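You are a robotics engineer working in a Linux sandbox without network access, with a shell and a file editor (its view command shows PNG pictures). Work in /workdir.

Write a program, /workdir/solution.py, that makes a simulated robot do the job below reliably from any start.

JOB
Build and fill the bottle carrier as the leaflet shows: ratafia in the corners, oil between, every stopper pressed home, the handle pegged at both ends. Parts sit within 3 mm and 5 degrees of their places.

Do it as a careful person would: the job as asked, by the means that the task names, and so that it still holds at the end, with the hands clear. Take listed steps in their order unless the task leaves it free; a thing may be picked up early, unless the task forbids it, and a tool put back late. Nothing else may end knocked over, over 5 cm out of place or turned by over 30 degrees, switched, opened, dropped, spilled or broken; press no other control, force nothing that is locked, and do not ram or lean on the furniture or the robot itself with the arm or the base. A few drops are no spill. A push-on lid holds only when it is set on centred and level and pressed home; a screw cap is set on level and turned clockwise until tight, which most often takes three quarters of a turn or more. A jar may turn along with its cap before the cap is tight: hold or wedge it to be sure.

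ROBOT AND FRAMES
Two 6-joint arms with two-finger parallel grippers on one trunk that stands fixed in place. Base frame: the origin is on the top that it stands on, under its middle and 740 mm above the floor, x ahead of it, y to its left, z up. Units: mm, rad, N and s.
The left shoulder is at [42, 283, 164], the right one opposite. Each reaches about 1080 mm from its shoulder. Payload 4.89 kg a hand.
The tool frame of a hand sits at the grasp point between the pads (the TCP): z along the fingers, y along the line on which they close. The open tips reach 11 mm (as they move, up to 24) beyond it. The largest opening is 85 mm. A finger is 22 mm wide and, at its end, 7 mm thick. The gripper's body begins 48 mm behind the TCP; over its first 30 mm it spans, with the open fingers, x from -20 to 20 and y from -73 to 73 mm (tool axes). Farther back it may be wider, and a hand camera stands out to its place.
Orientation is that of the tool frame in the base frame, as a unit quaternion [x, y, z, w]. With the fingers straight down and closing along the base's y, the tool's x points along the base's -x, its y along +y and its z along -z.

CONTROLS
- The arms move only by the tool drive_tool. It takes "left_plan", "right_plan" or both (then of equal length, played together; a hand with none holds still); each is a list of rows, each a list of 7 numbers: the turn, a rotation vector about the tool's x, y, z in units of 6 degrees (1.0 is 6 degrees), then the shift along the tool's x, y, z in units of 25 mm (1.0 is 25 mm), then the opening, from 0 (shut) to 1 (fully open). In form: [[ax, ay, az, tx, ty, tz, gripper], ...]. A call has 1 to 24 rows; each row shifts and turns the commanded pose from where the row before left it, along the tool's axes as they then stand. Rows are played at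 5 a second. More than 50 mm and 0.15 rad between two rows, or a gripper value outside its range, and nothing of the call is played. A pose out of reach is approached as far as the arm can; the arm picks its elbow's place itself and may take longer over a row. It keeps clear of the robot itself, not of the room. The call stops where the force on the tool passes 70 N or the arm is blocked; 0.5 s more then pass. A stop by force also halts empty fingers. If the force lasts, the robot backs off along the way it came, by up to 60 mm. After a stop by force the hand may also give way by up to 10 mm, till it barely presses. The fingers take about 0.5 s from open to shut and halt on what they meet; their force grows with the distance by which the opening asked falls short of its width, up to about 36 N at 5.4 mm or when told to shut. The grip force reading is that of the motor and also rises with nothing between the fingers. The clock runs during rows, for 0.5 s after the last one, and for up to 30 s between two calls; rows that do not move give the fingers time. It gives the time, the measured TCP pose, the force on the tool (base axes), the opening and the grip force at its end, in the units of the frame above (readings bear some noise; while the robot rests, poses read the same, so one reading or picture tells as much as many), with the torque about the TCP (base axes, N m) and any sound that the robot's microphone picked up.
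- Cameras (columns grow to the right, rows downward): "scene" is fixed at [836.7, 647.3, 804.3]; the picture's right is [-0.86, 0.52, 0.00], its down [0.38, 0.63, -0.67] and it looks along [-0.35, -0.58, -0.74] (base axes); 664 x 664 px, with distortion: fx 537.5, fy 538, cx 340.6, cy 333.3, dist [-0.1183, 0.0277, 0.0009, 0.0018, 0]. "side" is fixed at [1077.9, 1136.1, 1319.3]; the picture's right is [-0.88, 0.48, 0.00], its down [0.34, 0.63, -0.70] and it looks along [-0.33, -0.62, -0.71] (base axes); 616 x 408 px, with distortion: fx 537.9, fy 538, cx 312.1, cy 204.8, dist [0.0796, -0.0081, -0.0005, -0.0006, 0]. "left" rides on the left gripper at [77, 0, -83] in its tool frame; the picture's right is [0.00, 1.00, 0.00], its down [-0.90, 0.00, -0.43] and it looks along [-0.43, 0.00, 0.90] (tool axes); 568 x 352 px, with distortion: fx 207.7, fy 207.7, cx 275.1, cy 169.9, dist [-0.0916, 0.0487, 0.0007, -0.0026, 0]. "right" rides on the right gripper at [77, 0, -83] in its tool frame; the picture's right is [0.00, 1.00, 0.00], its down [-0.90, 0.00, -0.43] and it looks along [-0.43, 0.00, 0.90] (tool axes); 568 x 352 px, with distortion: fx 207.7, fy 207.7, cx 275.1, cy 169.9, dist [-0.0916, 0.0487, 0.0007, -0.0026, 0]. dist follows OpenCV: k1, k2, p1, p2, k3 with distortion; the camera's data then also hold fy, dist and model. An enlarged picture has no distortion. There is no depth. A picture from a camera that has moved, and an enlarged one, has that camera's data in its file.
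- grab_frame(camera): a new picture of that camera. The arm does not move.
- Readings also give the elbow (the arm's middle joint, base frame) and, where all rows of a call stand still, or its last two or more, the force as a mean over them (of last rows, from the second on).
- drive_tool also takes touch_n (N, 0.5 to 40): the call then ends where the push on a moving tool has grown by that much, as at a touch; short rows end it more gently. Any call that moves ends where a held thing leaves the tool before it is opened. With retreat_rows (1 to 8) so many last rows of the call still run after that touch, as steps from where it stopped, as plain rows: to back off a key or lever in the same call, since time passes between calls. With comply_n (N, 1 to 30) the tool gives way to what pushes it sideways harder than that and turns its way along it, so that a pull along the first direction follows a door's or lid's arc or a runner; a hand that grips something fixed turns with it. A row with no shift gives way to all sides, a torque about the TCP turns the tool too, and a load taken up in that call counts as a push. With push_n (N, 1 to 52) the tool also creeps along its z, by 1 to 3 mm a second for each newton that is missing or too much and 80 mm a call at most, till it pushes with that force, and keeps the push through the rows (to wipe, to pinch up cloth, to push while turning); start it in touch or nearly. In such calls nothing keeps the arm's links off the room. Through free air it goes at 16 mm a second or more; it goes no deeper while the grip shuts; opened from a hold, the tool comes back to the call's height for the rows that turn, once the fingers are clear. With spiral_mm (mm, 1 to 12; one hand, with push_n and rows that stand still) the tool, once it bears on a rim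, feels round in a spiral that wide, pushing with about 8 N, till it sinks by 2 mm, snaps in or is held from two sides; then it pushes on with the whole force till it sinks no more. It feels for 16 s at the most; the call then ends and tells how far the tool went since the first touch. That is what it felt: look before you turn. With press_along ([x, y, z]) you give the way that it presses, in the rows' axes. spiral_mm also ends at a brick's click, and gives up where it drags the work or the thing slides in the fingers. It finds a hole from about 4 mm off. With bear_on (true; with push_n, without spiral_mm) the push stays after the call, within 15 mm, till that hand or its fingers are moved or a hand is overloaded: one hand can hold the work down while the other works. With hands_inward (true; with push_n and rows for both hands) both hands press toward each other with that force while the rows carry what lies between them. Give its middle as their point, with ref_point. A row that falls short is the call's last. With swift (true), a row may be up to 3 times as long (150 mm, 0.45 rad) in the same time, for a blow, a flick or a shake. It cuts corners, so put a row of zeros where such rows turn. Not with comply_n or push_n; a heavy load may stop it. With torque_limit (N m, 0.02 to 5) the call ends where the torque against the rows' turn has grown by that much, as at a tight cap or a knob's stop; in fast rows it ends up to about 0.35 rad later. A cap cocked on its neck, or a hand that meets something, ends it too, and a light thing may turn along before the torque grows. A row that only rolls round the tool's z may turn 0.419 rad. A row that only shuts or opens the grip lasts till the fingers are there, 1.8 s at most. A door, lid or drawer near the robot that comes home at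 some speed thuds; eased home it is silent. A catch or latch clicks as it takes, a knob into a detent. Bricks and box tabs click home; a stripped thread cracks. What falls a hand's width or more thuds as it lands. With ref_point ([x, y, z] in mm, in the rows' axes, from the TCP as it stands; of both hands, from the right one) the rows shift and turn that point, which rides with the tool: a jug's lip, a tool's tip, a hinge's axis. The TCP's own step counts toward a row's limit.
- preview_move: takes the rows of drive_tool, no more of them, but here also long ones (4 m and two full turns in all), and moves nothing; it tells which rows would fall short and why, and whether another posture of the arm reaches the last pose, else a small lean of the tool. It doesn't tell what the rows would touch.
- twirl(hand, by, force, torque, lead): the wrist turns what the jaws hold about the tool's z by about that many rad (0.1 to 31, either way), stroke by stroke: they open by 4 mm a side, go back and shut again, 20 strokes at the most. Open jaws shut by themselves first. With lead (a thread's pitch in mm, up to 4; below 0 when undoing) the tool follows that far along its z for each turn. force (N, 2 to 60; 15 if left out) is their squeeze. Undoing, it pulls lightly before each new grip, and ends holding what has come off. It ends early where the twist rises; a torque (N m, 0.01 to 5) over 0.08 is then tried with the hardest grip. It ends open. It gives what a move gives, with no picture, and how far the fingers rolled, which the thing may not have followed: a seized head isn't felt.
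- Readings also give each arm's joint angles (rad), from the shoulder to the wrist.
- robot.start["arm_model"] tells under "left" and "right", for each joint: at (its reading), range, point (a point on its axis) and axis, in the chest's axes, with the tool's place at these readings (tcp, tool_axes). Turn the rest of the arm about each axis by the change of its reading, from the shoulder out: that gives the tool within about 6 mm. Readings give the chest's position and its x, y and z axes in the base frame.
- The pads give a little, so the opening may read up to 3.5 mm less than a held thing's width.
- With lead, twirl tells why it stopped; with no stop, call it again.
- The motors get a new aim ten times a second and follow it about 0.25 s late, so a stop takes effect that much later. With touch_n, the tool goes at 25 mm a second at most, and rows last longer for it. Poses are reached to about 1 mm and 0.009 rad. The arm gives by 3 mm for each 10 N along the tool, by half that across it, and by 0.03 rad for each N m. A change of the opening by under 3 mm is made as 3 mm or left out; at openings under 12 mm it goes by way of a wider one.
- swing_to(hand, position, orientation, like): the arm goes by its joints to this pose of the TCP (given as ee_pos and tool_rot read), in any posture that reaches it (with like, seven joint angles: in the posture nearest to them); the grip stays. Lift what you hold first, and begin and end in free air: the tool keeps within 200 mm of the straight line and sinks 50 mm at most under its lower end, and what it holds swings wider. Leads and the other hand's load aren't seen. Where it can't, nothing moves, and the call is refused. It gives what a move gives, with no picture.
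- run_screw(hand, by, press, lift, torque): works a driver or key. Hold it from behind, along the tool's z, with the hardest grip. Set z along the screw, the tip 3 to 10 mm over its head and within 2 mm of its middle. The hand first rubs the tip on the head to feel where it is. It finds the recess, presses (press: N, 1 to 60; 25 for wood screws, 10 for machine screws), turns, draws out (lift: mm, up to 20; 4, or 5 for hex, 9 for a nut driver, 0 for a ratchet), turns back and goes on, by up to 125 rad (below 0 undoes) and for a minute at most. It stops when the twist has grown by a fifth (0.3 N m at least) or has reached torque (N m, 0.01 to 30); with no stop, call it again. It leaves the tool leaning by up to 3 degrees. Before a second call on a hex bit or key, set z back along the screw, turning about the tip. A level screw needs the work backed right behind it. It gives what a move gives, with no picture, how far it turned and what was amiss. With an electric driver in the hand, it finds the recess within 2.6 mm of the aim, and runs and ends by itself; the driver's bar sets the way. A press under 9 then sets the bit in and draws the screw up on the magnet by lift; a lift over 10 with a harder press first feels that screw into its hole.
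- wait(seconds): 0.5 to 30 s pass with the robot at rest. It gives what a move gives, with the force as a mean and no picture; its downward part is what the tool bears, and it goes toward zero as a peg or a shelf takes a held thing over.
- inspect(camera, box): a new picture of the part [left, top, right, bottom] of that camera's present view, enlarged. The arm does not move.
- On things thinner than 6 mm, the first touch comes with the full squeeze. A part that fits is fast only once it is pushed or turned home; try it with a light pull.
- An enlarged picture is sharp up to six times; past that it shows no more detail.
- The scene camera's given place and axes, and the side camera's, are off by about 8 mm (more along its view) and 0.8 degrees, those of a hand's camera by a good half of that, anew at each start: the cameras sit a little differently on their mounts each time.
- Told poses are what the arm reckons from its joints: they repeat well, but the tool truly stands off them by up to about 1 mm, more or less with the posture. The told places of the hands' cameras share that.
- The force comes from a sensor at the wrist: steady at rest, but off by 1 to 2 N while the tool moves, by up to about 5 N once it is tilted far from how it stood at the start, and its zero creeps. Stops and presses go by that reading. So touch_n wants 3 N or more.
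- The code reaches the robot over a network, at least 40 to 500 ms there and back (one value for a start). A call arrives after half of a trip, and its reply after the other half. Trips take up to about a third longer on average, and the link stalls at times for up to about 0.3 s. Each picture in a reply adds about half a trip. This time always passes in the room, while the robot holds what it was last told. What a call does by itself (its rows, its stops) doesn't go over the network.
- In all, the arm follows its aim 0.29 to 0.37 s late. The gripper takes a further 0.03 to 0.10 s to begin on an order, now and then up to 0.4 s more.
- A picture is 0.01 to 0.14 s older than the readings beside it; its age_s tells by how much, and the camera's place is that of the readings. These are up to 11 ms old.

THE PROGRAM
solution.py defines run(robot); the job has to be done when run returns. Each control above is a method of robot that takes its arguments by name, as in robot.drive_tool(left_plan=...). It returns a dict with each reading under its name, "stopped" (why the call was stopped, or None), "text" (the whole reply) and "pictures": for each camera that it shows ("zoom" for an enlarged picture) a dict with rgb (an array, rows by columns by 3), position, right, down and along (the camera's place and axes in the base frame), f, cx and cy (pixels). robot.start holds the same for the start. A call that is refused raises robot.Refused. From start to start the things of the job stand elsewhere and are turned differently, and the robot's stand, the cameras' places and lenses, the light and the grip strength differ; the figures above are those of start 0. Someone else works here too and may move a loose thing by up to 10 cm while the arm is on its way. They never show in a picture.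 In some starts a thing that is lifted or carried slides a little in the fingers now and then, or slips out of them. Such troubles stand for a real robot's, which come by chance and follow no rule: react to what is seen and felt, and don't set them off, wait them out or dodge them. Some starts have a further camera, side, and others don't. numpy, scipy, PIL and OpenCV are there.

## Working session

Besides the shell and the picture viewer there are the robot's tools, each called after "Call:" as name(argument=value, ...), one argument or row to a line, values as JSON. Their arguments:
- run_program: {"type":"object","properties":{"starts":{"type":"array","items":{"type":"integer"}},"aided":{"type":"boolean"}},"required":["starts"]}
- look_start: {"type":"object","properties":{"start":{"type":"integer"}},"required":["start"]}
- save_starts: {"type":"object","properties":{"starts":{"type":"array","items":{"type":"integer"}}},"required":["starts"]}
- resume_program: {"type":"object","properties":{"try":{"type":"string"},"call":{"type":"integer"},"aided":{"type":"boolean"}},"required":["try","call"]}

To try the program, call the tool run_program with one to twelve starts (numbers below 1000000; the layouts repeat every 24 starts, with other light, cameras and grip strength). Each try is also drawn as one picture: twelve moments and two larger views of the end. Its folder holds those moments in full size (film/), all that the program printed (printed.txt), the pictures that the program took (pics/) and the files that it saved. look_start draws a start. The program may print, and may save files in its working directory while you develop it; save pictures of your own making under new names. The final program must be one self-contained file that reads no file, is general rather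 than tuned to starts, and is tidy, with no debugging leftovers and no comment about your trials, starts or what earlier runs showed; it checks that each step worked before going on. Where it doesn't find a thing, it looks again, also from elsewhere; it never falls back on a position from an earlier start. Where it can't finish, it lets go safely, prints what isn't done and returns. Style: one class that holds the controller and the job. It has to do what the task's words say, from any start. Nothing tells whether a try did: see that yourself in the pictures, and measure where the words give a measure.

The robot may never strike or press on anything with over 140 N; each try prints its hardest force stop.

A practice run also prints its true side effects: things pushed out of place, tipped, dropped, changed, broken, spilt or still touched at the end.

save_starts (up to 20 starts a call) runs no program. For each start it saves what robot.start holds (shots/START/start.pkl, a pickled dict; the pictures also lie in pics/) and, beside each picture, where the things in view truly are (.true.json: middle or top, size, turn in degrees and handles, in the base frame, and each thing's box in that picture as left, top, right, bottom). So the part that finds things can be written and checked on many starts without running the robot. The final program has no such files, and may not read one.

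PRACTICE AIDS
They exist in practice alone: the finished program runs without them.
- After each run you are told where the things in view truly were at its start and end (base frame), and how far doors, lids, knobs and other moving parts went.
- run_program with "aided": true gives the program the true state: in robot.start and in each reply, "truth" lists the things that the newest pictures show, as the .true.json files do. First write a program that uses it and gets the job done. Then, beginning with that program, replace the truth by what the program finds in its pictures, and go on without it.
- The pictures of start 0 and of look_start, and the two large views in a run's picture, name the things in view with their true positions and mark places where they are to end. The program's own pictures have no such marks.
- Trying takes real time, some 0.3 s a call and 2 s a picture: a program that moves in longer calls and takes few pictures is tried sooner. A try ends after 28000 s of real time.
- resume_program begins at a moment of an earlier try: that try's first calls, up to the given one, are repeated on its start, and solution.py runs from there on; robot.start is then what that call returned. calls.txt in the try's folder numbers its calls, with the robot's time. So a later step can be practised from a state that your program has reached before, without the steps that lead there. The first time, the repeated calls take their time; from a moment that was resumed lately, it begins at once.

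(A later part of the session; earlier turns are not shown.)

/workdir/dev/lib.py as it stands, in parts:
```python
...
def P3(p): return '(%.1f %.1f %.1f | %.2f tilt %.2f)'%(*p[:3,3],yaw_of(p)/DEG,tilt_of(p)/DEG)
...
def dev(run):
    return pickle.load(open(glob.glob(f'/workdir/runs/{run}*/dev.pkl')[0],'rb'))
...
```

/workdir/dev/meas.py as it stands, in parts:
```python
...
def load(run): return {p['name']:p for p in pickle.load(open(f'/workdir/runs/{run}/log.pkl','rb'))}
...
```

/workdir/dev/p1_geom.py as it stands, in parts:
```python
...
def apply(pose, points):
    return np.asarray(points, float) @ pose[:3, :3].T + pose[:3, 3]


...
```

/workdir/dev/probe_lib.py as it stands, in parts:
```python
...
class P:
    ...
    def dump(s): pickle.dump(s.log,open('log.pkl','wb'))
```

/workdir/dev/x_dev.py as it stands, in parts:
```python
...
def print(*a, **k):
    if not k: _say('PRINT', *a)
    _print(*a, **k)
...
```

Call:
run_program(
  starts=[3,6,7,8,9,10,11,12,13],
)

```text
start 3: the program ran to its end; ended at 106 s after 36 calls; force stops 0; side effects: none; picture: runs/025_start3/film.png
truly, at the start (base frame, mm): wooden bottle carrier middle [438.0, 37.0, 29.0], turned 93.0 degrees; long divider middle [365.0, -185.0, 37.0], turned 83.0 degrees; short divider middle [454.0, -196.0, 37.0], turned 83.0 degrees; short divider middle [410.0, -190.0, 37.0], turned 83.0 degrees; small ratafia bottle middle [584.0, -93.0, 63.0], turned -86.0 degrees; small oil bottle middle [519.0, -201.0, 63.0], turned 101.0 degrees; small ratafia bottle middle [532.0, -291.0, 63.0], turned 94.0 degrees; small ratafia bottle middle [498.0, 220.0, 63.0], turned 105.0 degrees; small oil bottle middle [480.0, 348.0, 63.0], turned 89.0 degrees; small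 ratafia bottle middle [611.0, 246.0, 63.0], turned 83.0 degrees; carrier handle middle [464.0, 475.0, 100.0], turned 178.0 degrees; handle peg middle [615.0, 45.0, 9.0], turned -90.0 degrees; handle peg middle [559.0, 111.0, 9.0], turned -84.0 degrees; cork stopper middle [368.0, 191.0, 21.0], turned 75.0 degrees; cork stopper middle [381.0, 237.0, 21.0], turned 75.0 degrees; cork stopper middle [393.0, 284.0, 21.0], turned 75.0 degrees
truly, at the end (base frame, mm): wooden bottle carrier middle [438.0, 37.0, 29.0], turned 93.0 degrees; long divider middle [365.0, -185.0, 37.0], turned 83.0 degrees; short divider middle [454.0, -196.0, 37.0], turned 83.0 degrees; short divider middle [410.0, -190.0, 37.0], turned 83.0 degrees; small ratafia bottle middle [584.0, -93.0, 63.0], turned -86.0 degrees; small oil bottle middle [519.0, -201.0, 63.0], turned 101.0 degrees; small ratafia bottle middle [532.0, -291.0, 63.0], turned 94.0 degrees; small ratafia bottle middle [498.0, 220.0, 63.0], turned 105.0 degrees; small oil bottle middle [480.0, 348.0, 63.0], turned 89.0 degrees; small ratafia bottle middle [611.0, 246.0, 63.0], turned 83.0 degrees; carrier handle middle [464.0, 475.0, 100.0], turned 178.0 degrees; handle peg middle [615.0, 45.0, 9.0], turned -90.0 degrees; handle peg middle [559.0, 111.0, 9.0], turned -84.0 degrees; cork stopper middle [368.0, 191.0, 21.0], turned 75.0 degrees; cork stopper middle [381.0, 237.0, 21.0], turned 75.0 degrees; cork stopper middle [393.0, 284.0, 21.0], turned 75.0 degrees

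start 6: the program ran to its end; ended at 98 s after 38 calls; force stops 0; side effects: none; picture: runs/025_start6/film.png
truly, at the start (base frame, mm): wooden bottle carrier middle [473.0, -54.0, 29.0], turned 87.0 degrees; long divider middle [342.0, -251.0, 37.0], turned 74.0 degrees; short divider middle [428.0, -276.0, 37.0], turned 74.0 degrees; short divider middle [385.0, -263.0, 37.0], turned 74.0 degrees; small ratafia bottle middle [531.0, -207.0, 63.0], turned -62.0 degrees; small oil bottle middle [620.0, -279.0, 63.0], turned -124.0 degrees; small ratafia bottle middle [566.0, -366.0, 63.0], turned 73.0 degrees; small ratafia bottle middle [521.0, 97.0, 63.0], turned 96.0 degrees; small oil bottle middle [522.0, 168.0, 63.0], turned 113.0 degrees; small ratafia bottle middle [612.0, 108.0, 63.0], turned 138.0 degrees; carrier handle middle [417.0, 363.0, 100.0], turned 153.0 degrees; handle peg middle [637.0, -195.0, 9.0], turned 63.0 degrees; handle peg middle [571.0, -12.0, 9.0], turned 100.0 degrees; cork stopper middle [453.0, 114.0, 21.0], turned 90.0 degrees; cork stopper middle [453.0, 162.0, 21.0], turned 90.0 degrees; cork stopper middle [453.0, 210.0, 21.0], turned 90.0 degrees
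truly, at the end (base frame, mm): wooden bottle carrier middle [473.0, -54.0, 29.0], turned 87.0 degrees; long divider middle [342.0, -251.0, 37.0], turned 74.0 degrees; short divider middle [428.0, -276.0, 37.0], turned 74.0 degrees; short divider middle [385.0, -263.0, 37.0], turned 74.0 degrees; small ratafia bottle middle [531.0, -207.0, 63.0], turned -62.0 degrees; small oil bottle middle [620.0, -279.0, 63.0], turned -124.0 degrees; small ratafia bottle middle [566.0, -366.0, 63.0], turned 73.0 degrees; small ratafia bottle middle [521.0, 97.0, 63.0], turned 96.0 degrees; small oil bottle middle [522.0, 168.0, 63.0], turned 113.0 degrees; small ratafia bottle middle [612.0, 108.0, 63.0], turned 138.0 degrees; carrier handle middle [417.0, 363.0, 100.0], turned 153.0 degrees; handle peg middle [637.0, -195.0, 9.0], turned 63.0 degrees; handle peg middle [571.0, -12.0, 9.0], turned 100.0 degrees; cork stopper middle [453.0, 114.0, 21.0], turned 90.0 degrees; cork stopper middle [453.0, 162.0, 21.0], turned 90.0 degrees; cork stopper middle [453.0, 210.0, 21.0], turned 90.0 degrees

start 7: the program ran to its end; ended at 106 s after 37 calls; force stops 0; side effects: none; picture: runs/025_start7/film.png
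truly, at the start (base frame, mm): wooden bottle carrier middle [420.0, 2.0, 29.0], turned 88.0 degrees; long divider middle [317.0, -179.0, 37.0], turned 82.0 degrees; short divider middle [406.0, -193.0, 37.0], turned 82.0 degrees; short divider middle [361.0, -186.0, 37.0], turned 82.0 degrees; small ratafia bottle middle [491.0, -163.0, 63.0], turned 72.0 degrees; small oil bottle middle [517.0, -265.0, 63.0], turned -166.0 degrees; small ratafia bottle middle [399.0, -360.0, 63.0], turned 88.0 degrees; small ratafia bottle middle [452.0, 177.0, 63.0], turned 106.0 degrees; small oil bottle middle [465.0, 250.0, 63.0], turned 109.0 degrees; small ratafia bottle middle [599.0, 193.0, 63.0], turned 91.0 degrees; carrier handle middle [509.0, 379.0, 100.0], turned 146.0 degrees; handle peg middle [520.0, -87.0, 9.0], turned -76.0 degrees; handle peg middle [605.0, -6.0, 9.0], turned 115.0 degrees; cork stopper middle [333.0, 155.0, 21.0], turned 81.0 degrees; cork stopper middle [341.0, 202.0, 21.0], turned 81.0 degrees; cork stopper middle [348.0, 249.0, 21.0], turned 81.0 degrees
truly, at the end (base frame, mm): wooden bottle carrier middle [420.0, 2.0, 29.0], turned 88.0 degrees; long divider middle [317.0, -179.0, 37.0], turned 82.0 degrees; short divider middle [406.0, -193.0, 37.0], turned 82.0 degrees; short divider middle [361.0, -186.0, 37.0], turned 82.0 degrees; small ratafia bottle middle [491.0, -163.0, 63.0], turned 72.0 degrees; small oil bottle middle [517.0, -265.0, 63.0], turned -166.0 degrees; small ratafia bottle middle [399.0, -360.0, 63.0], turned 88.0 degrees; small ratafia bottle middle [452.0, 177.0, 63.0], turned 106.0 degrees; small oil bottle middle [465.0, 250.0, 63.0], turned 109.0 degrees; small ratafia bottle middle [599.0, 193.0, 63.0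], turned 91.0 degrees; carrier handle middle [509.0, 379.0, 100.0], turned 146.0 degrees; handle peg middle [520.0, -87.0, 9.0], turned -76.0 degrees; handle peg middle [605.0, -6.0, 9.0], turned 115.0 degrees; cork stopper middle [333.0, 155.0, 21.0], turned 81.0 degrees; cork stopper middle [341.0, 202.0, 21.0], turned 81.0 degrees; cork stopper middle [348.0, 249.0, 21.0], turned 81.0 degrees

start 8: the program ran to its end; ended at 96 s after 36 calls; force stops 0; side effects: none; picture: runs/025_start8/film.png
truly, at the start (base frame, mm): wooden bottle carrier middle [483.0, -8.0, 29.0], turned 73.0 degrees; long divider middle [351.0, -234.0, 37.0], turned 96.0 degrees; short divider middle [441.0, -225.0, 37.0], turned 96.0 degrees; short divider middle [396.0, -229.0, 37.0], turned 96.0 degrees; small ratafia bottle middle [573.0, -170.0, 63.0], turned -22.0 degrees; small oil bottle middle [646.0, -185.0, 63.0], turned 84.0 degrees; small ratafia bottle middle [568.0, -325.0, 63.0], turned 122.0 degrees; small ratafia bottle middle [493.0, 178.0, 63.0], turned 104.0 degrees; small oil bottle middle [585.0, 280.0, 63.0], turned 102.0 degrees; small ratafia bottle middle [482.0, 246.0, 63.0], turned 89.0 degrees; carrier handle middle [462.0, 415.0, 100.0], turned 164.0 degrees; handle peg middle [618.0, -54.0, 9.0], turned -53.0 degrees; handle peg middle [639.0, 65.0, 9.0], turned 84.0 degrees; cork stopper middle [405.0, 207.0, 21.0], turned 84.0 degrees; cork stopper middle [410.0, 255.0, 21.0], turned 84.0 degrees; cork stopper middle [416.0, 303.0, 21.0], turned 84.0 degrees
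truly, at the end (base frame, mm): wooden bottle carrier middle [483.0, -8.0, 29.0], turned 73.0 degrees; long divider middle [351.0, -234.0, 37.0], turned 96.0 degrees; short divider middle [441.0, -225.0, 37.0], turned 96.0 degrees; short divider middle [396.0, -229.0, 37.0], turned 96.0 degrees; small ratafia bottle middle [573.0, -170.0, 63.0], turned -22.0 degrees; small oil bottle middle [646.0, -185.0, 63.0], turned 84.0 degrees; small ratafia bottle middle [568.0, -325.0, 63.0], turned 122.0 degrees; small ratafia bottle middle [493.0, 178.0, 63.0], turned 104.0 degrees; small oil bottle middle [585.0, 280.0, 63.0], turned 102.0 degrees; small ratafia bottle middle [482.0, 246.0, 63.0], turned 89.0 degrees; carrier handle middle [462.0, 415.0, 100.0], turned 164.0 degrees; handle peg middle [618.0, -54.0, 9.0], turned -53.0 degrees; handle peg middle [639.0, 65.0, 9.0], turned 84.0 degrees; cork stopper middle [405.0, 207.0, 21.0], turned 84.0 degrees; cork stopper middle [410.0, 255.0, 21.0], turned 84.0 degrees; cork stopper middle [416.0, 303.0, 21.0], turned 84.0 degrees

start 9: the program ran to its end; ended at 95 s after 37 calls; force stops 0; side effects: none; picture: runs/025_start9/film.png
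truly, at the start (base frame, mm): wooden bottle carrier middle [430.0, -53.0, 29.0], turned 80.0 degrees; long divider middle [391.0, -261.0, 37.0], turned 98.0 degrees; short divider middle [480.0, -248.0, 37.0], turned 98.0 degrees; short divider middle [436.0, -255.0, 37.0], turned 98.0 degrees; small ratafia bottle middle [572.0, -212.0, 63.0], turned 102.0 degrees; small oil bottle middle [612.0, -281.0, 63.0], turned 76.0 degrees; small ratafia bottle middle [593.0, -378.0, 63.0], turned 117.0 degrees; small ratafia bottle middle [494.0, 105.0, 63.0], turned -11.0 degrees; small oil bottle middle [587.0, 241.0, 63.0], turned -145.0 degrees; small ratafia bottle middle [475.0, 249.0, 63.0], turned 93.0 degrees; carrier handle middle [429.0, 368.0, 100.0], turned -175.0 degrees; handle peg middle [656.0, -30.0, 9.0], turned -124.0 degrees; handle peg middle [618.0, 45.0, 9.0], turned 106.0 degrees; cork stopper middle [404.0, 140.0, 21.0], turned 86.0 degrees; cork stopper middle [407.0, 188.0, 21.0], turned 86.0 degrees; cork stopper middle [410.0, 235.0, 21.0], turned 86.0 degrees
truly, at the end (base frame, mm): wooden bottle carrier middle [430.0, -53.0, 29.0], turned 80.0 degrees; long divider middle [391.0, -261.0, 37.0], turned 98.0 degrees; short divider middle [480.0, -248.0, 37.0], turned 98.0 degrees; short divider middle [436.0, -255.0, 37.0], turned 98.0 degrees; small ratafia bottle middle [572.0, -212.0, 63.0], turned 102.0 degrees; small oil bottle middle [612.0, -281.0, 63.0], turned 76.0 degrees; small ratafia bottle middle [593.0, -378.0, 63.0], turned 117.0 degrees; small ratafia bottle middle [494.0, 105.0, 63.0], turned -11.0 degrees; small oil bottle middle [587.0, 241.0, 63.0], turned -145.0 degrees; small ratafia bottle middle [475.0,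 249.0, 63.0], turned 93.0 degrees; carrier handle middle [429.0, 368.0, 100.0], turned -175.0 degrees; handle peg middle [656.0, -30.0, 9.0], turned -124.0 degrees; handle peg middle [618.0, 45.0, 9.0], turned 106.0 degrees; cork stopper middle [404.0, 140.0, 21.0], turned 86.0 degrees; cork stopper middle [407.0, 188.0, 21.0], turned 86.0 degrees; cork stopper middle [410.0, 235.0, 21.0], turned 86.0 degrees

start 10: the program ran to its end; ended at 94 s after 37 calls; force stops 0; side effects: none; picture: runs/025_start10/film.png
truly, at the start (base frame, mm): wooden bottle carrier middle [469.0, -5.0, 29.0], turned 87.0 degrees; long divider middle [347.0, -217.0, 37.0], turned 89.0 degrees; short divider middle [437.0, -219.0, 37.0], turned 89.0 degrees; short divider middle [392.0, -218.0, 37.0], turned 89.0 degrees; small ratafia bottle middle [531.0, -161.0, 63.0], turned 68.0 degrees; small oil bottle middle [624.0, -162.0, 63.0], turned 106.0 degrees; small ratafia bottle middle [428.0, -335.0, 63.0], turned -20.0 degrees; small ratafia bottle middle [497.0, 165.0, 63.0], turned 83.0 degrees; small oil bottle middle [593.0, 279.0, 63.0], turned 89.0 degrees; small ratafia bottle middle [493.0, 284.0, 63.0], turned 109.0 degrees; carrier handle middle [328.0, 324.0, 100.0], turned 180.0 degrees; handle peg middle [628.0, 18.0, 9.0], turned -164.0 degrees; handle peg middle [587.0, 134.0, 9.0], turned 86.0 degrees; cork stopper middle [401.0, 152.0, 21.0], turned 89.0 degrees; cork stopper middle [402.0, 200.0, 21.0], turned 89.0 degrees; cork stopper middle [403.0, 248.0, 21.0], turned 89.0 degrees
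truly, at the end (base frame, mm): wooden bottle carrier middle [469.0, -5.0, 29.0], turned 87.0 degrees; long divider middle [347.0, -217.0, 37.0], turned 89.0 degrees; short divider middle [437.0, -219.0, 37.0], turned 89.0 degrees; short divider middle [392.0, -218.0, 37.0], turned 89.0 degrees; small ratafia bottle middle [531.0, -161.0, 63.0], turned 68.0 degrees; small oil bottle middle [624.0, -162.0, 63.0], turned 106.0 degrees; small ratafia bottle middle [428.0, -335.0, 63.0], turned -20.0 degrees; small ratafia bottle middle [497.0, 165.0, 63.0], turned 83.0 degrees; small oil bottle middle [593.0, 279.0, 63.0], turned 89.0 degrees; small ratafia bottle middle [493.0, 284.0, 63.0], turned 109.0 degrees; carrier handle middle [328.0, 324.0, 100.0], turned 180.0 degrees; handle peg middle [628.0, 18.0, 9.0], turned -164.0 degrees; handle peg middle [587.0, 134.0, 9.0], turned 86.0 degrees; cork stopper middle [401.0, 152.0, 21.0], turned 89.0 degrees; cork stopper middle [402.0, 200.0, 21.0], turned 89.0 degrees; cork stopper middle [403.0, 248.0, 21.0], turned 89.0 degrees

start 11: the program ran to its end; ended at 101 s after 38 calls; force stops 0; side effects: none; picture: runs/025_start11/film.png
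truly, at the start (base frame, mm): wooden bottle carrier middle [432.0, -25.0, 29.0], turned 93.0 degrees; long divider middle [349.0, -270.0, 37.0], turned 94.0 degrees; short divider middle [438.0, -265.0, 37.0], turned 94.0 degrees; short divider middle [394.0, -267.0, 37.0], turned 94.0 degrees; small ratafia bottle middle [645.0, -99.0, 63.0], turned 99.0 degrees; small oil bottle middle [609.0, -248.0, 63.0], turned 61.0 degrees; small ratafia bottle middle [501.0, -334.0, 63.0], turned 118.0 degrees; small ratafia bottle middle [528.0, 144.0, 63.0], turned 92.0 degrees; small oil bottle middle [512.0, 220.0, 63.0], turned -154.0 degrees; small ratafia bottle middle [620.0, 152.0, 63.0], turned -106.0 degrees; carrier handle middle [365.0, 389.0, 100.0], turned -178.0 degrees; handle peg middle [658.0, -28.0, 9.0], turned -65.0 degrees; handle peg middle [651.0, 71.0, 9.0], turned 58.0 degrees; cork stopper middle [406.0, 122.0, 21.0], turned 91.0 degrees; cork stopper middle [405.0, 170.0, 21.0], turned 91.0 degrees; cork stopper middle [404.0, 218.0, 21.0], turned 91.0 degrees
truly, at the end (base frame, mm): wooden bottle carrier middle [432.0, -25.0, 29.0], turned 93.0 degrees; long divider middle [349.0, -270.0, 37.0], turned 94.0 degrees; short divider middle [438.0, -265.0, 37.0], turned 94.0 degrees; short divider middle [394.0, -267.0, 37.0], turned 94.0 degrees; small ratafia bottle middle [645.0, -99.0, 63.0], turned 99.0 degrees; small oil bottle middle [609.0, -248.0, 63.0], turned 61.0 degrees; small ratafia bottle middle [501.0, -334.0, 63.0], turned 118.0 degrees; small ratafia bottle middle [528.0, 144.0, 63.0], turned 92.0 degrees; small oil bottle middle [512.0, 220.0, 63.0], turned -154.0 degrees; small ratafia bottle middle [620.0, 152.0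, 63.0], turned -106.0 degrees; carrier handle middle [365.0, 389.0, 100.0], turned -178.0 degrees; handle peg middle [658.0, -28.0, 9.0], turned -65.0 degrees; handle peg middle [651.0, 71.0, 9.0], turned 58.0 degrees; cork stopper middle [406.0, 122.0, 21.0], turned 91.0 degrees; cork stopper middle [405.0, 170.0, 21.0], turned 91.0 degrees; cork stopper middle [404.0, 218.0, 21.0], turned 91.0 degrees

start 12: the program ran to its end; ended at 108 s after 37 calls; force stops 0; side effects: none; picture: runs/025_start12/film.png
truly, at the start (base frame, mm): wooden bottle carrier middle [449.0, 38.0, 29.0], turned 109.0 degrees; long divider middle [364.0, -171.0, 37.0], turned 94.0 degrees; short divider middle [454.0, -165.0, 37.0], turned 94.0 degrees; short divider middle [409.0, -168.0, 37.0], turned 94.0 degrees; small ratafia bottle middle [606.0, -112.0, 63.0], turned 98.0 degrees; small oil bottle middle [510.0, -186.0, 63.0], turned 90.0 degrees; small ratafia bottle middle [460.0, -279.0, 63.0], turned 124.0 degrees; small ratafia bottle middle [478.0, 212.0, 63.0], turned 75.0 degrees; small oil bottle middle [510.0, 345.0, 63.0], turned 76.0 degrees; small ratafia bottle middle [649.0, 232.0, 63.0], turned -127.0 degrees; carrier handle middle [419.0, 441.0, 100.0], turned -168.0 degrees; handle peg middle [662.0, 8.0, 9.0], turned -121.0 degrees; handle peg middle [613.0, 72.0, 9.0], turned -139.0 degrees; cork stopper middle [380.0, 198.0, 21.0], turned 89.0 degrees; cork stopper middle [380.0, 246.0, 21.0], turned 89.0 degrees; cork stopper middle [381.0, 294.0, 21.0], turned 89.0 degrees
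truly, at the end (base frame, mm): wooden bottle carrier middle [449.0, 38.0, 29.0], turned 109.0 degrees; long divider middle [364.0, -171.0, 37.0], turned 94.0 degrees; short divider middle [454.0, -165.0, 37.0], turned 94.0 degrees; short divider middle [409.0, -168.0, 37.0], turned 94.0 degrees; small ratafia bottle middle [606.0, -112.0, 63.0], turned 98.0 degrees; small oil bottle middle [510.0, -186.0, 63.0], turned 90.0 degrees; small ratafia bottle middle [460.0, -279.0, 63.0], turned 124.0 degrees; small ratafia bottle middle [478.0, 212.0, 63.0], turned 75.0 degrees; small oil bottle middle [510.0, 345.0, 63.0], turned 76.0 degrees; small ratafia bottle middle [649.0, 232.0, 63.0], turned -127.0 degrees; carrier handle middle [419.0, 441.0, 100.0], turned -168.0 degrees; handle peg middle [662.0, 8.0, 9.0], turned -121.0 degrees; handle peg middle [613.0, 72.0, 9.0], turned -139.0 degrees; cork stopper middle [380.0, 198.0, 21.0], turned 89.0 degrees; cork stopper middle [380.0, 246.0, 21.0], turned 89.0 degrees; cork stopper middle [381.0, 294.0, 21.0], turned 89.0 degrees

start 13: the program ran to its end; ended at 94 s after 36 calls; force stops 0; side effects: none; picture: runs/025_start13/film.png
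truly, at the start (base frame, mm): wooden bottle carrier middle [412.0, 37.0, 29.0], turned 97.0 degrees; long divider middle [358.0, -172.0, 37.0], turned 61.0 degrees; short divider middle [437.0, -215.0, 37.0], turned 61.0 degrees; short divider middle [397.0, -194.0, 37.0], turned 61.0 degrees; small ratafia bottle middle [547.0, -101.0, 63.0], turned 88.0 degrees; small oil bottle middle [579.0, -201.0, 63.0], turned 80.0 degrees; small ratafia bottle middle [569.0, -299.0, 63.0], turned 69.0 degrees; small ratafia bottle middle [501.0, 196.0, 63.0], turned 100.0 degrees; small oil bottle middle [533.0, 336.0, 63.0], turned 104.0 degrees; small ratafia bottle middle [600.0, 283.0, 63.0], turned 83.0 degrees; carrier handle middle [334.0, 439.0, 100.0], turned -153.0 degrees; handle peg middle [525.0, 74.0, 9.0], turned -10.0 degrees; handle peg middle [601.0, 36.0, 9.0], turned 100.0 degrees; cork stopper middle [399.0, 189.0, 21.0], turned 82.0 degrees; cork stopper middle [406.0, 237.0, 21.0], turned 82.0 degrees; cork stopper middle [413.0, 284.0, 21.0], turned 82.0 degrees
truly, at the end (base frame, mm): wooden bottle carrier middle [412.0, 37.0, 29.0], turned 97.0 degrees; long divider middle [358.0, -172.0, 37.0], turned 61.0 degrees; short divider middle [437.0, -215.0, 37.0], turned 61.0 degrees; short divider middle [397.0, -194.0, 37.0], turned 61.0 degrees; small ratafia bottle middle [547.0, -101.0, 63.0], turned 88.0 degrees; small oil bottle middle [579.0, -201.0, 63.0], turned 80.0 degrees; small ratafia bottle middle [569.0, -299.0, 63.0], turned 69.0 degrees; small ratafia bottle middle [501.0, 196.0, 63.0], turned 100.0 degrees; small oil bottle middle [533.0, 336.0, 63.0], turned 104.0 degrees; small ratafia bottle middle [600.0, 283.0, 63.0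], turned 83.0 degrees; carrier handle middle [334.0, 439.0, 100.0], turned -153.0 degrees; handle peg middle [525.0, 74.0, 9.0], turned -10.0 degrees; handle peg middle [601.0, 36.0, 9.0], turned 100.0 degrees; cork stopper middle [399.0, 189.0, 21.0], turned 82.0 degrees; cork stopper middle [406.0, 237.0, 21.0], turned 82.0 degrees; cork stopper middle [413.0, 284.0, 21.0], turned 82.0 degrees
```

Call:
run_program(
  starts=[14,16,17,18,19,20,21,22,23],
)

```text
start 14: the program ran to its end; ended at 94 s after 37 calls; force stops 0; side effects: none; picture: runs/026_start14/film.png
truly, at the start (base frame, mm): wooden bottle carrier middle [465.0, -20.0, 29.0], turned 86.0 degrees; long divider middle [339.0, -273.0, 37.0], turned 94.0 degrees; short divider middle [429.0, -267.0, 37.0], turned 94.0 degrees; short divider middle [384.0, -270.0, 37.0], turned 94.0 degrees; small ratafia bottle middle [598.0, -176.0, 63.0], turned 72.0 degrees; small oil bottle middle [612.0, -258.0, 63.0], turned 67.0 degrees; small ratafia bottle middle [505.0, -341.0, 63.0], turned -2.0 degrees; small ratafia bottle middle [650.0, 49.0, 63.0], turned -145.0 degrees; small oil bottle middle [492.0, 260.0, 63.0], turned 78.0 degrees; small ratafia bottle middle [610.0, 231.0, 63.0], turned 104.0 degrees; carrier handle middle [557.0, 379.0, 100.0], turned 177.0 degrees; handle peg middle [569.0, -49.0, 9.0], turned 103.0 degrees; handle peg middle [566.0, 71.0, 9.0], turned 98.0 degrees; cork stopper middle [396.0, 182.0, 21.0], turned 86.0 degrees; cork stopper middle [400.0, 230.0, 21.0], turned 86.0 degrees; cork stopper middle [403.0, 278.0, 21.0], turned 86.0 degrees
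truly, at the end (base frame, mm): wooden bottle carrier middle [465.0, -20.0, 29.0], turned 86.0 degrees; long divider middle [339.0, -273.0, 37.0], turned 94.0 degrees; short divider middle [429.0, -267.0, 37.0], turned 94.0 degrees; short divider middle [384.0, -270.0, 37.0], turned 94.0 degrees; small ratafia bottle middle [598.0, -176.0, 63.0], turned 72.0 degrees; small oil bottle middle [612.0, -258.0, 63.0], turned 67.0 degrees; small ratafia bottle middle [505.0, -341.0, 63.0], turned -2.0 degrees; small ratafia bottle middle [650.0, 49.0, 63.0], turned -145.0 degrees; small oil bottle middle [492.0, 260.0, 63.0], turned 78.0 degrees; small ratafia bottle middle [610.0, 231.0, 63.0], turned 104.0 degrees; carrier handle middle [557.0, 379.0, 100.0], turned 177.0 degrees; handle peg middle [569.0, -49.0, 9.0], turned 103.0 degrees; handle peg middle [566.0, 71.0, 9.0], turned 98.0 degrees; cork stopper middle [396.0, 182.0, 21.0], turned 86.0 degrees; cork stopper middle [400.0, 230.0, 21.0], turned 86.0 degrees; cork stopper middle [403.0, 278.0, 21.0], turned 86.0 degrees

start 16: the program ran to its end; ended at 94 s after 37 calls; force stops 0; side effects: none; picture: runs/026_start16/film.png
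truly, at the start (base frame, mm): wooden bottle carrier middle [444.0, 62.0, 29.0], turned 93.0 degrees; long divider middle [393.0, -205.0, 37.0], turned 69.0 degrees; short divider middle [477.0, -238.0, 37.0], turned 69.0 degrees; short divider middle [435.0, -222.0, 37.0], turned 69.0 degrees; small ratafia bottle middle [524.0, -92.0, 63.0], turned 80.0 degrees; small oil bottle middle [653.0, -77.0, 63.0], turned 98.0 degrees; small ratafia bottle middle [611.0, -208.0, 63.0], turned 80.0 degrees; small ratafia bottle middle [485.0, 226.0, 63.0], turned 102.0 degrees; small oil bottle middle [550.0, 333.0, 63.0], turned 72.0 degrees; small ratafia bottle middle [642.0, 267.0, 63.0], turned 118.0 degrees; carrier handle middle [482.0, 470.0, 100.0], turned -168.0 degrees; handle peg middle [579.0, -8.0, 9.0], turned -163.0 degrees; handle peg middle [602.0, 46.0, 9.0], turned 133.0 degrees; cork stopper middle [352.0, 222.0, 21.0], turned 88.0 degrees; cork stopper middle [354.0, 270.0, 21.0], turned 88.0 degrees; cork stopper middle [356.0, 318.0, 21.0], turned 88.0 degrees
truly, at the end (base frame, mm): wooden bottle carrier middle [444.0, 62.0, 29.0], turned 93.0 degrees; long divider middle [393.0, -205.0, 37.0], turned 69.0 degrees; short divider middle [477.0, -238.0, 37.0], turned 69.0 degrees; short divider middle [435.0, -222.0, 37.0], turned 69.0 degrees; small ratafia bottle middle [524.0, -92.0, 63.0], turned 80.0 degrees; small oil bottle middle [653.0, -77.0, 63.0], turned 98.0 degrees; small ratafia bottle middle [611.0, -208.0, 63.0], turned 80.0 degrees; small ratafia bottle middle [485.0, 226.0, 63.0], turned 102.0 degrees; small oil bottle middle [550.0, 333.0, 63.0], turned 72.0 degrees; small ratafia bottle middle [642.0, 267.0, 63.0],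 turned 118.0 degrees; carrier handle middle [482.0, 470.0, 100.0], turned -168.0 degrees; handle peg middle [579.0, -8.0, 9.0], turned -163.0 degrees; handle peg middle [602.0, 46.0, 9.0], turned 133.0 degrees; cork stopper middle [352.0, 222.0, 21.0], turned 88.0 degrees; cork stopper middle [354.0, 270.0, 21.0], turned 88.0 degrees; cork stopper middle [356.0, 318.0, 21.0], turned 88.0 degrees

start 17: the program ran to its end; ended at 89 s after 36 calls; force stops 0; side effects: none; picture: runs/026_start17/film.png
truly, at the start (base frame, mm): wooden bottle carrier middle [381.0, -17.0, 29.0], turned 102.0 degrees; long divider middle [329.0, -278.0, 37.0], turned 107.0 degrees; short divider middle [415.0, -253.0, 37.0], turned 107.0 degrees; short divider middle [372.0, -266.0, 37.0], turned 107.0 degrees; small ratafia bottle middle [558.0, -157.0, 63.0], turned 88.0 degrees; small oil bottle middle [596.0, -241.0, 63.0], turned 53.0 degrees; small ratafia bottle middle [491.0, -301.0, 63.0], turned 81.0 degrees; small ratafia bottle middle [431.0, 153.0, 63.0], turned 117.0 degrees; small oil bottle middle [471.0, 276.0, 63.0], turned 119.0 degrees; small ratafia bottle middle [595.0, 179.0, 63.0], turned 93.0 degrees; carrier handle middle [370.0, 392.0, 100.0], turned -170.0 degrees; handle peg middle [516.0, -37.0, 9.0], turned -107.0 degrees; handle peg middle [549.0, 113.0, 9.0], turned -174.0 degrees; cork stopper middle [310.0, 190.0, 21.0], turned 61.0 degrees; cork stopper middle [333.0, 232.0, 21.0], turned 61.0 degrees; cork stopper middle [356.0, 274.0, 21.0], turned 61.0 degrees
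truly, at the end (base frame, mm): wooden bottle carrier middle [381.0, -17.0, 29.0], turned 102.0 degrees; long divider middle [329.0, -278.0, 37.0], turned 107.0 degrees; short divider middle [415.0, -253.0, 37.0], turned 107.0 degrees; short divider middle [372.0, -266.0, 37.0], turned 107.0 degrees; small ratafia bottle middle [558.0, -157.0, 63.0], turned 88.0 degrees; small oil bottle middle [596.0, -241.0, 63.0], turned 53.0 degrees; small ratafia bottle middle [491.0, -301.0, 63.0], turned 81.0 degrees; small ratafia bottle middle [431.0, 153.0, 63.0], turned 117.0 degrees; small oil bottle middle [471.0, 276.0, 63.0], turned 119.0 degrees; small ratafia bottle middle [595.0, 179.0, 63.0], turned 93.0 degrees; carrier handle middle [370.0, 392.0, 100.0], turned -170.0 degrees; handle peg middle [516.0, -37.0, 9.0], turned -107.0 degrees; handle peg middle [549.0, 113.0, 9.0], turned -174.0 degrees; cork stopper middle [310.0, 190.0, 21.0], turned 61.0 degrees; cork stopper middle [333.0, 232.0, 21.0], turned 61.0 degrees; cork stopper middle [356.0, 274.0, 21.0], turned 61.0 degrees

start 18: the program ran to its end; ended at 97 s after 36 calls; force stops 0; side effects: none; picture: runs/026_start18/film.png
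truly, at the start (base frame, mm): wooden bottle carrier middle [447.0, -127.0, 29.0], turned 87.0 degrees; long divider middle [337.0, -389.0, 37.0], turned 83.0 degrees; short divider middle [426.0, -399.0, 37.0], turned 83.0 degrees; short divider middle [382.0, -394.0, 37.0], turned 83.0 degrees; small ratafia bottle middle [651.0, -176.0, 63.0], turned -150.0 degrees; small oil bottle middle [554.0, -305.0, 63.0], turned 100.0 degrees; small ratafia bottle middle [590.0, -463.0, 63.0], turned -88.0 degrees; small ratafia bottle middle [488.0, 20.0, 63.0], turned 75.0 degrees; small oil bottle middle [520.0, 147.0, 63.0], turned 111.0 degrees; small ratafia bottle middle [635.0, -1.0, 63.0], turned 99.0 degrees; carrier handle middle [511.0, 261.0, 100.0], turned 177.0 degrees; handle peg middle [574.0, -243.0, 9.0], turned 4.0 degrees; handle peg middle [568.0, -89.0, 9.0], turned 109.0 degrees; cork stopper middle [404.0, 43.0, 21.0], turned 86.0 degrees; cork stopper middle [407.0, 91.0, 21.0], turned 86.0 degrees; cork stopper middle [411.0, 139.0, 21.0], turned 86.0 degrees
truly, at the end (base frame, mm): wooden bottle carrier middle [447.0, -127.0, 29.0], turned 87.0 degrees; long divider middle [337.0, -389.0, 37.0], turned 83.0 degrees; short divider middle [426.0, -399.0, 37.0], turned 83.0 degrees; short divider middle [382.0, -394.0, 37.0], turned 83.0 degrees; small ratafia bottle middle [651.0, -176.0, 63.0], turned -150.0 degrees; small oil bottle middle [554.0, -305.0, 63.0], turned 100.0 degrees; small ratafia bottle middle [590.0, -463.0, 63.0], turned -88.0 degrees; small ratafia bottle middle [488.0, 20.0, 63.0], turned 75.0 degrees; small oil bottle middle [520.0, 147.0, 63.0], turned 111.0 degrees; small ratafia bottle middle [635.0, -1.0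, 63.0], turned 99.0 degrees; carrier handle middle [511.0, 261.0, 100.0], turned 177.0 degrees; handle peg middle [574.0, -243.0, 9.0], turned 4.0 degrees; handle peg middle [568.0, -89.0, 9.0], turned 109.0 degrees; cork stopper middle [404.0, 43.0, 21.0], turned 86.0 degrees; cork stopper middle [407.0, 91.0, 21.0], turned 86.0 degrees; cork stopper middle [411.0, 139.0, 21.0], turned 86.0 degrees

start 19: the program ran to its end; ended at 97 s after 36 calls; force stops 0; side effects: none; picture: runs/026_start19/film.png
truly, at the start (base frame, mm): wooden bottle carrier middle [431.0, -102.0, 29.0], turned 64.0 degrees; long divider middle [403.0, -327.0, 37.0], turned 97.0 degrees; short divider middle [493.0, -316.0, 37.0], turned 97.0 degrees; short divider middle [448.0, -321.0, 37.0], turned 97.0 degrees; small ratafia bottle middle [577.0, -272.0, 63.0], turned 30.0 degrees; small oil bottle middle [622.0, -358.0, 63.0], turned -3.0 degrees; small ratafia bottle middle [549.0, -448.0, 63.0], turned 72.0 degrees; small ratafia bottle middle [504.0, 66.0, 63.0], turned 108.0 degrees; small oil bottle middle [485.0, 188.0, 63.0], turned -7.0 degrees; small ratafia bottle middle [581.0, 91.0, 63.0], turned 111.0 degrees; carrier handle middle [496.0, 319.0, 100.0], turned 163.0 degrees; handle peg middle [561.0, -128.0, 9.0], turned 79.0 degrees; handle peg middle [661.0, -132.0, 9.0], turned 87.0 degrees; cork stopper middle [394.0, 84.0, 21.0], turned 83.0 degrees; cork stopper middle [400.0, 132.0, 21.0], turned 83.0 degrees; cork stopper middle [405.0, 179.0, 21.0], turned 83.0 degrees
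truly, at the end (base frame, mm): wooden bottle carrier middle [431.0, -102.0, 29.0], turned 64.0 degrees; long divider middle [403.0, -327.0, 37.0], turned 97.0 degrees; short divider middle [493.0, -316.0, 37.0], turned 97.0 degrees; short divider middle [448.0, -321.0, 37.0], turned 97.0 degrees; small ratafia bottle middle [577.0, -272.0, 63.0], turned 30.0 degrees; small oil bottle middle [622.0, -358.0, 63.0], turned -3.0 degrees; small ratafia bottle middle [549.0, -448.0, 63.0], turned 72.0 degrees; small ratafia bottle middle [504.0, 66.0, 63.0], turned 108.0 degrees; small oil bottle middle [485.0, 188.0, 63.0], turned -7.0 degrees; small ratafia bottle middle [581.0, 91.0, 63.0], turned 111.0 degrees; carrier handle middle [496.0, 319.0, 100.0], turned 163.0 degrees; handle peg middle [561.0, -128.0, 9.0], turned 79.0 degrees; handle peg middle [661.0, -132.0, 9.0], turned 87.0 degrees; cork stopper middle [394.0, 84.0, 21.0], turned 83.0 degrees; cork stopper middle [400.0, 132.0, 21.0], turned 83.0 degrees; cork stopper middle [405.0, 179.0, 21.0], turned 83.0 degrees

start 20: the program ran to its end; ended at 99 s after 36 calls; force stops 0; side effects: none; picture: runs/026_start20/film.png
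truly, at the start (base frame, mm): wooden bottle carrier middle [432.0, -19.0, 29.0], turned 71.0 degrees; long divider middle [380.0, -231.0, 37.0], turned 97.0 degrees; short divider middle [470.0, -220.0, 37.0], turned 97.0 degrees; short divider middle [425.0, -226.0, 37.0], turned 97.0 degrees; small ratafia bottle middle [577.0, -134.0, 63.0], turned 72.0 degrees; small oil bottle middle [605.0, -227.0, 63.0], turned 63.0 degrees; small ratafia bottle middle [443.0, -341.0, 63.0], turned 112.0 degrees; small ratafia bottle middle [491.0, 147.0, 63.0], turned 41.0 degrees; small oil bottle middle [486.0, 225.0, 63.0], turned 11.0 degrees; small ratafia bottle middle [573.0, 199.0, 63.0], turned 135.0 degrees; carrier handle middle [506.0, 377.0, 100.0], turned 160.0 degrees; handle peg middle [547.0, -44.0, 9.0], turned 84.0 degrees; handle peg middle [639.0, 23.0, 9.0], turned 78.0 degrees; cork stopper middle [420.0, 144.0, 21.0], turned 92.0 degrees; cork stopper middle [418.0, 192.0, 21.0], turned 92.0 degrees; cork stopper middle [416.0, 240.0, 21.0], turned 92.0 degrees
truly, at the end (base frame, mm): wooden bottle carrier middle [432.0, -19.0, 29.0], turned 71.0 degrees; long divider middle [380.0, -231.0, 37.0], turned 97.0 degrees; short divider middle [470.0, -220.0, 37.0], turned 97.0 degrees; short divider middle [425.0, -226.0, 37.0], turned 97.0 degrees; small ratafia bottle middle [577.0, -134.0, 63.0], turned 72.0 degrees; small oil bottle middle [605.0, -227.0, 63.0], turned 63.0 degrees; small ratafia bottle middle [443.0, -341.0, 63.0], turned 112.0 degrees; small ratafia bottle middle [491.0, 147.0, 63.0], turned 41.0 degrees; small oil bottle middle [486.0, 225.0, 63.0], turned 11.0 degrees; small ratafia bottle middle [573.0, 199.0, 63.0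], turned 135.0 degrees; carrier handle middle [506.0, 377.0, 100.0], turned 160.0 degrees; handle peg middle [547.0, -44.0, 9.0], turned 84.0 degrees; handle peg middle [639.0, 23.0, 9.0], turned 78.0 degrees; cork stopper middle [420.0, 144.0, 21.0], turned 92.0 degrees; cork stopper middle [418.0, 192.0, 21.0], turned 92.0 degrees; cork stopper middle [416.0, 240.0, 21.0], turned 92.0 degrees

start 21: the program ran to its end; ended at 90 s after 36 calls; force stops 0; side effects: none; picture: runs/026_start21/film.png
truly, at the start (base frame, mm): wooden bottle carrier middle [470.0, -47.0, 29.0], turned 85.0 degrees; long divider middle [262.0, -260.0, 37.0], turned 100.0 degrees; short divider middle [351.0, -244.0, 37.0], turned 100.0 degrees; short divider middle [306.0, -252.0, 37.0], turned 100.0 degrees; small ratafia bottle middle [522.0, -207.0, 63.0], turned 60.0 degrees; small oil bottle middle [632.0, -212.0, 63.0], turned 12.0 degrees; small ratafia bottle middle [467.0, -433.0, 63.0], turned 64.0 degrees; small ratafia bottle middle [488.0, 120.0, 63.0], turned 80.0 degrees; small oil bottle middle [488.0, 188.0, 63.0], turned 107.0 degrees; small ratafia bottle middle [644.0, 171.0, 63.0], turned 110.0 degrees; carrier handle middle [464.0, 325.0, 100.0], turned -166.0 degrees; handle peg middle [618.0, -123.0, 9.0], turned 139.0 degrees; handle peg middle [619.0, -38.0, 9.0], turned 97.0 degrees; cork stopper middle [414.0, 109.0, 21.0], turned 89.0 degrees; cork stopper middle [415.0, 157.0, 21.0], turned 89.0 degrees; cork stopper middle [416.0, 205.0, 21.0], turned 89.0 degrees
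truly, at the end (base frame, mm): wooden bottle carrier middle [470.0, -47.0, 29.0], turned 85.0 degrees; long divider middle [262.0, -260.0, 37.0], turned 100.0 degrees; short divider middle [351.0, -244.0, 37.0], turned 100.0 degrees; short divider middle [306.0, -252.0, 37.0], turned 100.0 degrees; small ratafia bottle middle [522.0, -207.0, 63.0], turned 60.0 degrees; small oil bottle middle [632.0, -212.0, 63.0], turned 12.0 degrees; small ratafia bottle middle [467.0, -433.0, 63.0], turned 64.0 degrees; small ratafia bottle middle [488.0, 120.0, 63.0], turned 80.0 degrees; small oil bottle middle [488.0, 188.0, 63.0], turned 107.0 degrees; small ratafia bottle middle [644.0, 171.0, 63.0], turned 110.0 degrees; carrier handle middle [464.0, 325.0, 100.0], turned -166.0 degrees; handle peg middle [618.0, -123.0, 9.0], turned 139.0 degrees; handle peg middle [619.0, -38.0, 9.0], turned 97.0 degrees; cork stopper middle [414.0, 109.0, 21.0], turned 89.0 degrees; cork stopper middle [415.0, 157.0, 21.0], turned 89.0 degrees; cork stopper middle [416.0, 205.0, 21.0], turned 89.0 degrees

start 22: the program ran to its end; ended at 95 s after 37 calls; force stops 0; side effects: none; picture: runs/026_start22/film.png
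truly, at the start (base frame, mm): wooden bottle carrier middle [429.0, -46.0, 29.0], turned 91.0 degrees; long divider middle [296.0, -244.0, 37.0], turned 82.0 degrees; short divider middle [385.0, -256.0, 37.0], turned 82.0 degrees; short divider middle [341.0, -250.0, 37.0], turned 82.0 degrees; small ratafia bottle middle [515.0, -192.0, 63.0], turned 75.0 degrees; small oil bottle middle [613.0, -299.0, 63.0], turned 57.0 degrees; small ratafia bottle middle [548.0, -433.0, 63.0], turned 24.0 degrees; small ratafia bottle middle [491.0, 100.0, 63.0], turned 95.0 degrees; small oil bottle middle [506.0, 218.0, 63.0], turned 108.0 degrees; small ratafia bottle middle [568.0, 124.0, 63.0], turned 138.0 degrees; carrier handle middle [519.0, 355.0, 100.0], turned -166.0 degrees; handle peg middle [603.0, -139.0, 9.0], turned -177.0 degrees; handle peg middle [524.0, -85.0, 9.0], turned 63.0 degrees; cork stopper middle [414.0, 114.0, 21.0], turned 85.0 degrees; cork stopper middle [418.0, 162.0, 21.0], turned 85.0 degrees; cork stopper middle [423.0, 210.0, 21.0], turned 85.0 degrees
truly, at the end (base frame, mm): wooden bottle carrier middle [429.0, -46.0, 29.0], turned 91.0 degrees; long divider middle [296.0, -244.0, 37.0], turned 82.0 degrees; short divider middle [385.0, -256.0, 37.0], turned 82.0 degrees; short divider middle [341.0, -250.0, 37.0], turned 82.0 degrees; small ratafia bottle middle [515.0, -192.0, 63.0], turned 75.0 degrees; small oil bottle middle [613.0, -299.0, 63.0], turned 57.0 degrees; small ratafia bottle middle [548.0, -433.0, 63.0], turned 24.0 degrees; small ratafia bottle middle [491.0, 100.0, 63.0], turned 95.0 degrees; small oil bottle middle [506.0, 218.0, 63.0], turned 108.0 degrees; small ratafia bottle middle [568.0, 124.0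, 63.0], turned 138.0 degrees; carrier handle middle [519.0, 355.0, 100.0], turned -166.0 degrees; handle peg middle [603.0, -139.0, 9.0], turned -177.0 degrees; handle peg middle [524.0, -85.0, 9.0], turned 63.0 degrees; cork stopper middle [414.0, 114.0, 21.0], turned 85.0 degrees; cork stopper middle [418.0, 162.0, 21.0], turned 85.0 degrees; cork stopper middle [423.0, 210.0, 21.0], turned 85.0 degrees

start 23: the program ran to its end; ended at 97 s after 36 calls; force stops 0; side effects: none; picture: runs/026_start23/film.png
truly, at the start (base frame, mm): wooden bottle carrier middle [453.0, -32.0, 29.0], turned 91.0 degrees; long divider middle [325.0, -281.0, 37.0], turned 85.0 degrees; short divider middle [414.0, -289.0, 37.0], turned 85.0 degrees; short divider middle [370.0, -285.0, 37.0], turned 85.0 degrees; small ratafia bottle middle [539.0, -196.0, 63.0], turned 98.0 degrees; small oil bottle middle [578.0, -292.0, 63.0], turned 83.0 degrees; small ratafia bottle middle [600.0, -400.0, 63.0], turned 65.0 degrees; small ratafia bottle middle [481.0, 116.0, 63.0], turned 94.0 degrees; small oil bottle middle [525.0, 205.0, 63.0], turned 120.0 degrees; small ratafia bottle middle [558.0, 101.0, 63.0], turned 85.0 degrees; carrier handle middle [524.0, 353.0, 100.0], turned 152.0 degrees; handle peg middle [574.0, -65.0, 9.0], turned 26.0 degrees; handle peg middle [652.0, -91.0, 9.0], turned 62.0 degrees; cork stopper middle [393.0, 112.0, 21.0], turned 79.0 degrees; cork stopper middle [402.0, 159.0, 21.0], turned 79.0 degrees; cork stopper middle [411.0, 206.0, 21.0], turned 79.0 degrees
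truly, at the end (base frame, mm): wooden bottle carrier middle [453.0, -32.0, 29.0], turned 91.0 degrees; long divider middle [325.0, -281.0, 37.0], turned 85.0 degrees; short divider middle [414.0, -289.0, 37.0], turned 85.0 degrees; short divider middle [370.0, -285.0, 37.0], turned 85.0 degrees; small ratafia bottle middle [539.0, -196.0, 63.0], turned 98.0 degrees; small oil bottle middle [578.0, -292.0, 63.0], turned 83.0 degrees; small ratafia bottle middle [600.0, -400.0, 63.0], turned 65.0 degrees; small ratafia bottle middle [481.0, 116.0, 63.0], turned 94.0 degrees; small oil bottle middle [525.0, 205.0, 63.0], turned 120.0 degrees; small ratafia bottle middle [558.0, 101.0, 63.0], turned 85.0 degrees; carrier handle middle [524.0, 353.0, 100.0], turned 152.0 degrees; handle peg middle [574.0, -65.0, 9.0], turned 26.0 degrees; handle peg middle [652.0, -91.0, 9.0], turned 62.0 degrees; cork stopper middle [393.0, 112.0, 21.0], turned 79.0 degrees; cork stopper middle [402.0, 159.0, 21.0], turned 79.0 degrees; cork stopper middle [411.0, 206.0, 21.0], turned 79.0 degrees
```

```bash
cd /workdir && cat > dev/worlds.py <<'E'
exec(open('/workdir/dev/lib.py').read())
import zlib,os
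W={}
NAMES={'wooden bottle carrier':'carrier','small ratafia bottle':'bottle','small oil bottle':'bottle','carrier handle':'handle','handle peg':'peg','cork stopper':'cork'}
for s in range(24):
    run=[r for r in ('025','026','024') if os.path.exists(f'/workdir/runs/{r}_start{s}')][0]
    D=dev(f'{run}_start{s}/'[:-1]) if False else pickle.load(open(f'/workdir/runs/{run}_start{s}/dev.pkl','rb'))
    n=sorted(D['checks'])[1]
    st=pickle.loads(zlib.decompress(D['checks'][n]))
    W[s]={k:st[k] for k in ('things','table','walls','mount')}
    errs=[]
    for t in truth_of(s):
        kind=NAMES.get(t['name'],t['name'])
        c=[(np.linalg.norm(apply(x.pose,[10.5*(kind=='peg'),0,0])[:2]-t['centre'][:2]),k) for k,x in enumerate(st['things']) if x.kind==kind]
        e,k=min(c) if c else (999,0)
        x=st['things'][k]
        if e>3 or (kind=='bottle' and x.oil!=('oil' in t['name'])): errs.append((kind,round(e,1)))
    from collections import Counter
    cnt=Counter(t.kind for t in st['things'])
    lf=[t for t in st['things'] if t.kind=='leaflet'][0]
    print(s,n,P3(lf.pose),errs,[cnt[k] for k in ('long divider','short divider','bottle','cork','handle','peg')])
pickle.dump(W,open('/workdir/dev/worlds.pkl','wb'))
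E
python3 dev/worlds.py
```

```text
0 35 (278.2 88.0 0.0 | 6.84 tilt 0.00) [] [1, 2, 6, 6, 1, 2]
1 35 (278.3 -110.2 0.0 | -3.10 tilt 0.00) [] [1, 2, 6, 6, 1, 2]
2 34 (271.3 -98.0 0.0 | 6.08 tilt 0.00) [] [1, 2, 6, 6, 1, 2]
3 34 (297.3 -60.0 0.0 | 6.91 tilt 0.00) [] [1, 2, 6, 6, 1, 2]
4 35 (303.6 5.2 0.0 | -4.09 tilt 0.00) [('bottle', np.float64(3.1)), ('bottle', np.float64(3.1))] [1, 2, 6, 6, 1, 2]
5 34 (292.5 -51.5 0.0 | 7.21 tilt 0.00) [] [1, 2, 6, 6, 1, 2]
6 36 (275.1 -52.9 0.0 | 6.28 tilt 0.00) [] [1, 2, 6, 6, 1, 2]
7 35 (273.1 -100.5 0.0 | 0.01 tilt 0.00) [] [1, 2, 6, 6, 1, 2]
8 34 (280.1 -55.2 0.0 | -7.23 tilt 0.00) [] [1, 2, 6, 6, 1, 2]
9 35 (309.0 -107.0 0.0 | 1.25 tilt 0.00) [] [1, 2, 6, 6, 1, 2]
10 35 (302.1 16.3 0.0 | -3.86 tilt 0.00) [('handle', np.float64(7.0))] [1, 2, 6, 6, 1, 2]
11 36 (282.3 -36.4 0.0 | 9.42 tilt 0.00) [] [1, 2, 6, 6, 1, 2]
12 35 (288.9 -8.4 0.0 | -1.54 tilt 0.00) [] [1, 2, 6, 6, 1, 2]
13 34 (281.5 -59.1 0.0 | 5.19 tilt 0.00) [] [1, 2, 6, 6, 1, 2]
14 35 (304.3 -20.6 0.0 | 0.27 tilt 0.00) [] [1, 2, 6, 6, 1, 2]
15 62 (394.9 124.9 0.0 | -173.93 tilt 0.00) [] [1, 2, 6, 6, 1, 2]
16 35 (294.2 -51.9 0.0 | -1.20 tilt 0.00) [] [1, 2, 6, 6, 1, 2]
17 34 (266.9 -74.9 0.0 | 0.49 tilt 0.00) [] [1, 2, 6, 6, 1, 2]
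18 34 (301.6 -70.9 0.0 | 3.96 tilt 0.00) [] [1, 2, 6, 6, 1, 2]
19 34 (295.2 -110.7 0.0 | 1.41 tilt 0.00) [('bottle', np.float64(3.2))] [1, 2, 6, 6, 1, 2]
20 34 (284.2 58.8 0.0 | 2.53 tilt 0.00) [] [1, 2, 6, 6, 1, 2]
21 34 (306.5 65.4 0.0 | 3.25 tilt 0.00) [] [1, 2, 6, 6, 1, 2]
22 35 (306.3 64.0 0.0 | -3.49 tilt 0.00) [] [1, 2, 6, 6, 1, 2]
23 34 (285.0 27.7 0.0 | 1.02 tilt 0.00) [] [1, 2, 6, 6, 1, 2]
```

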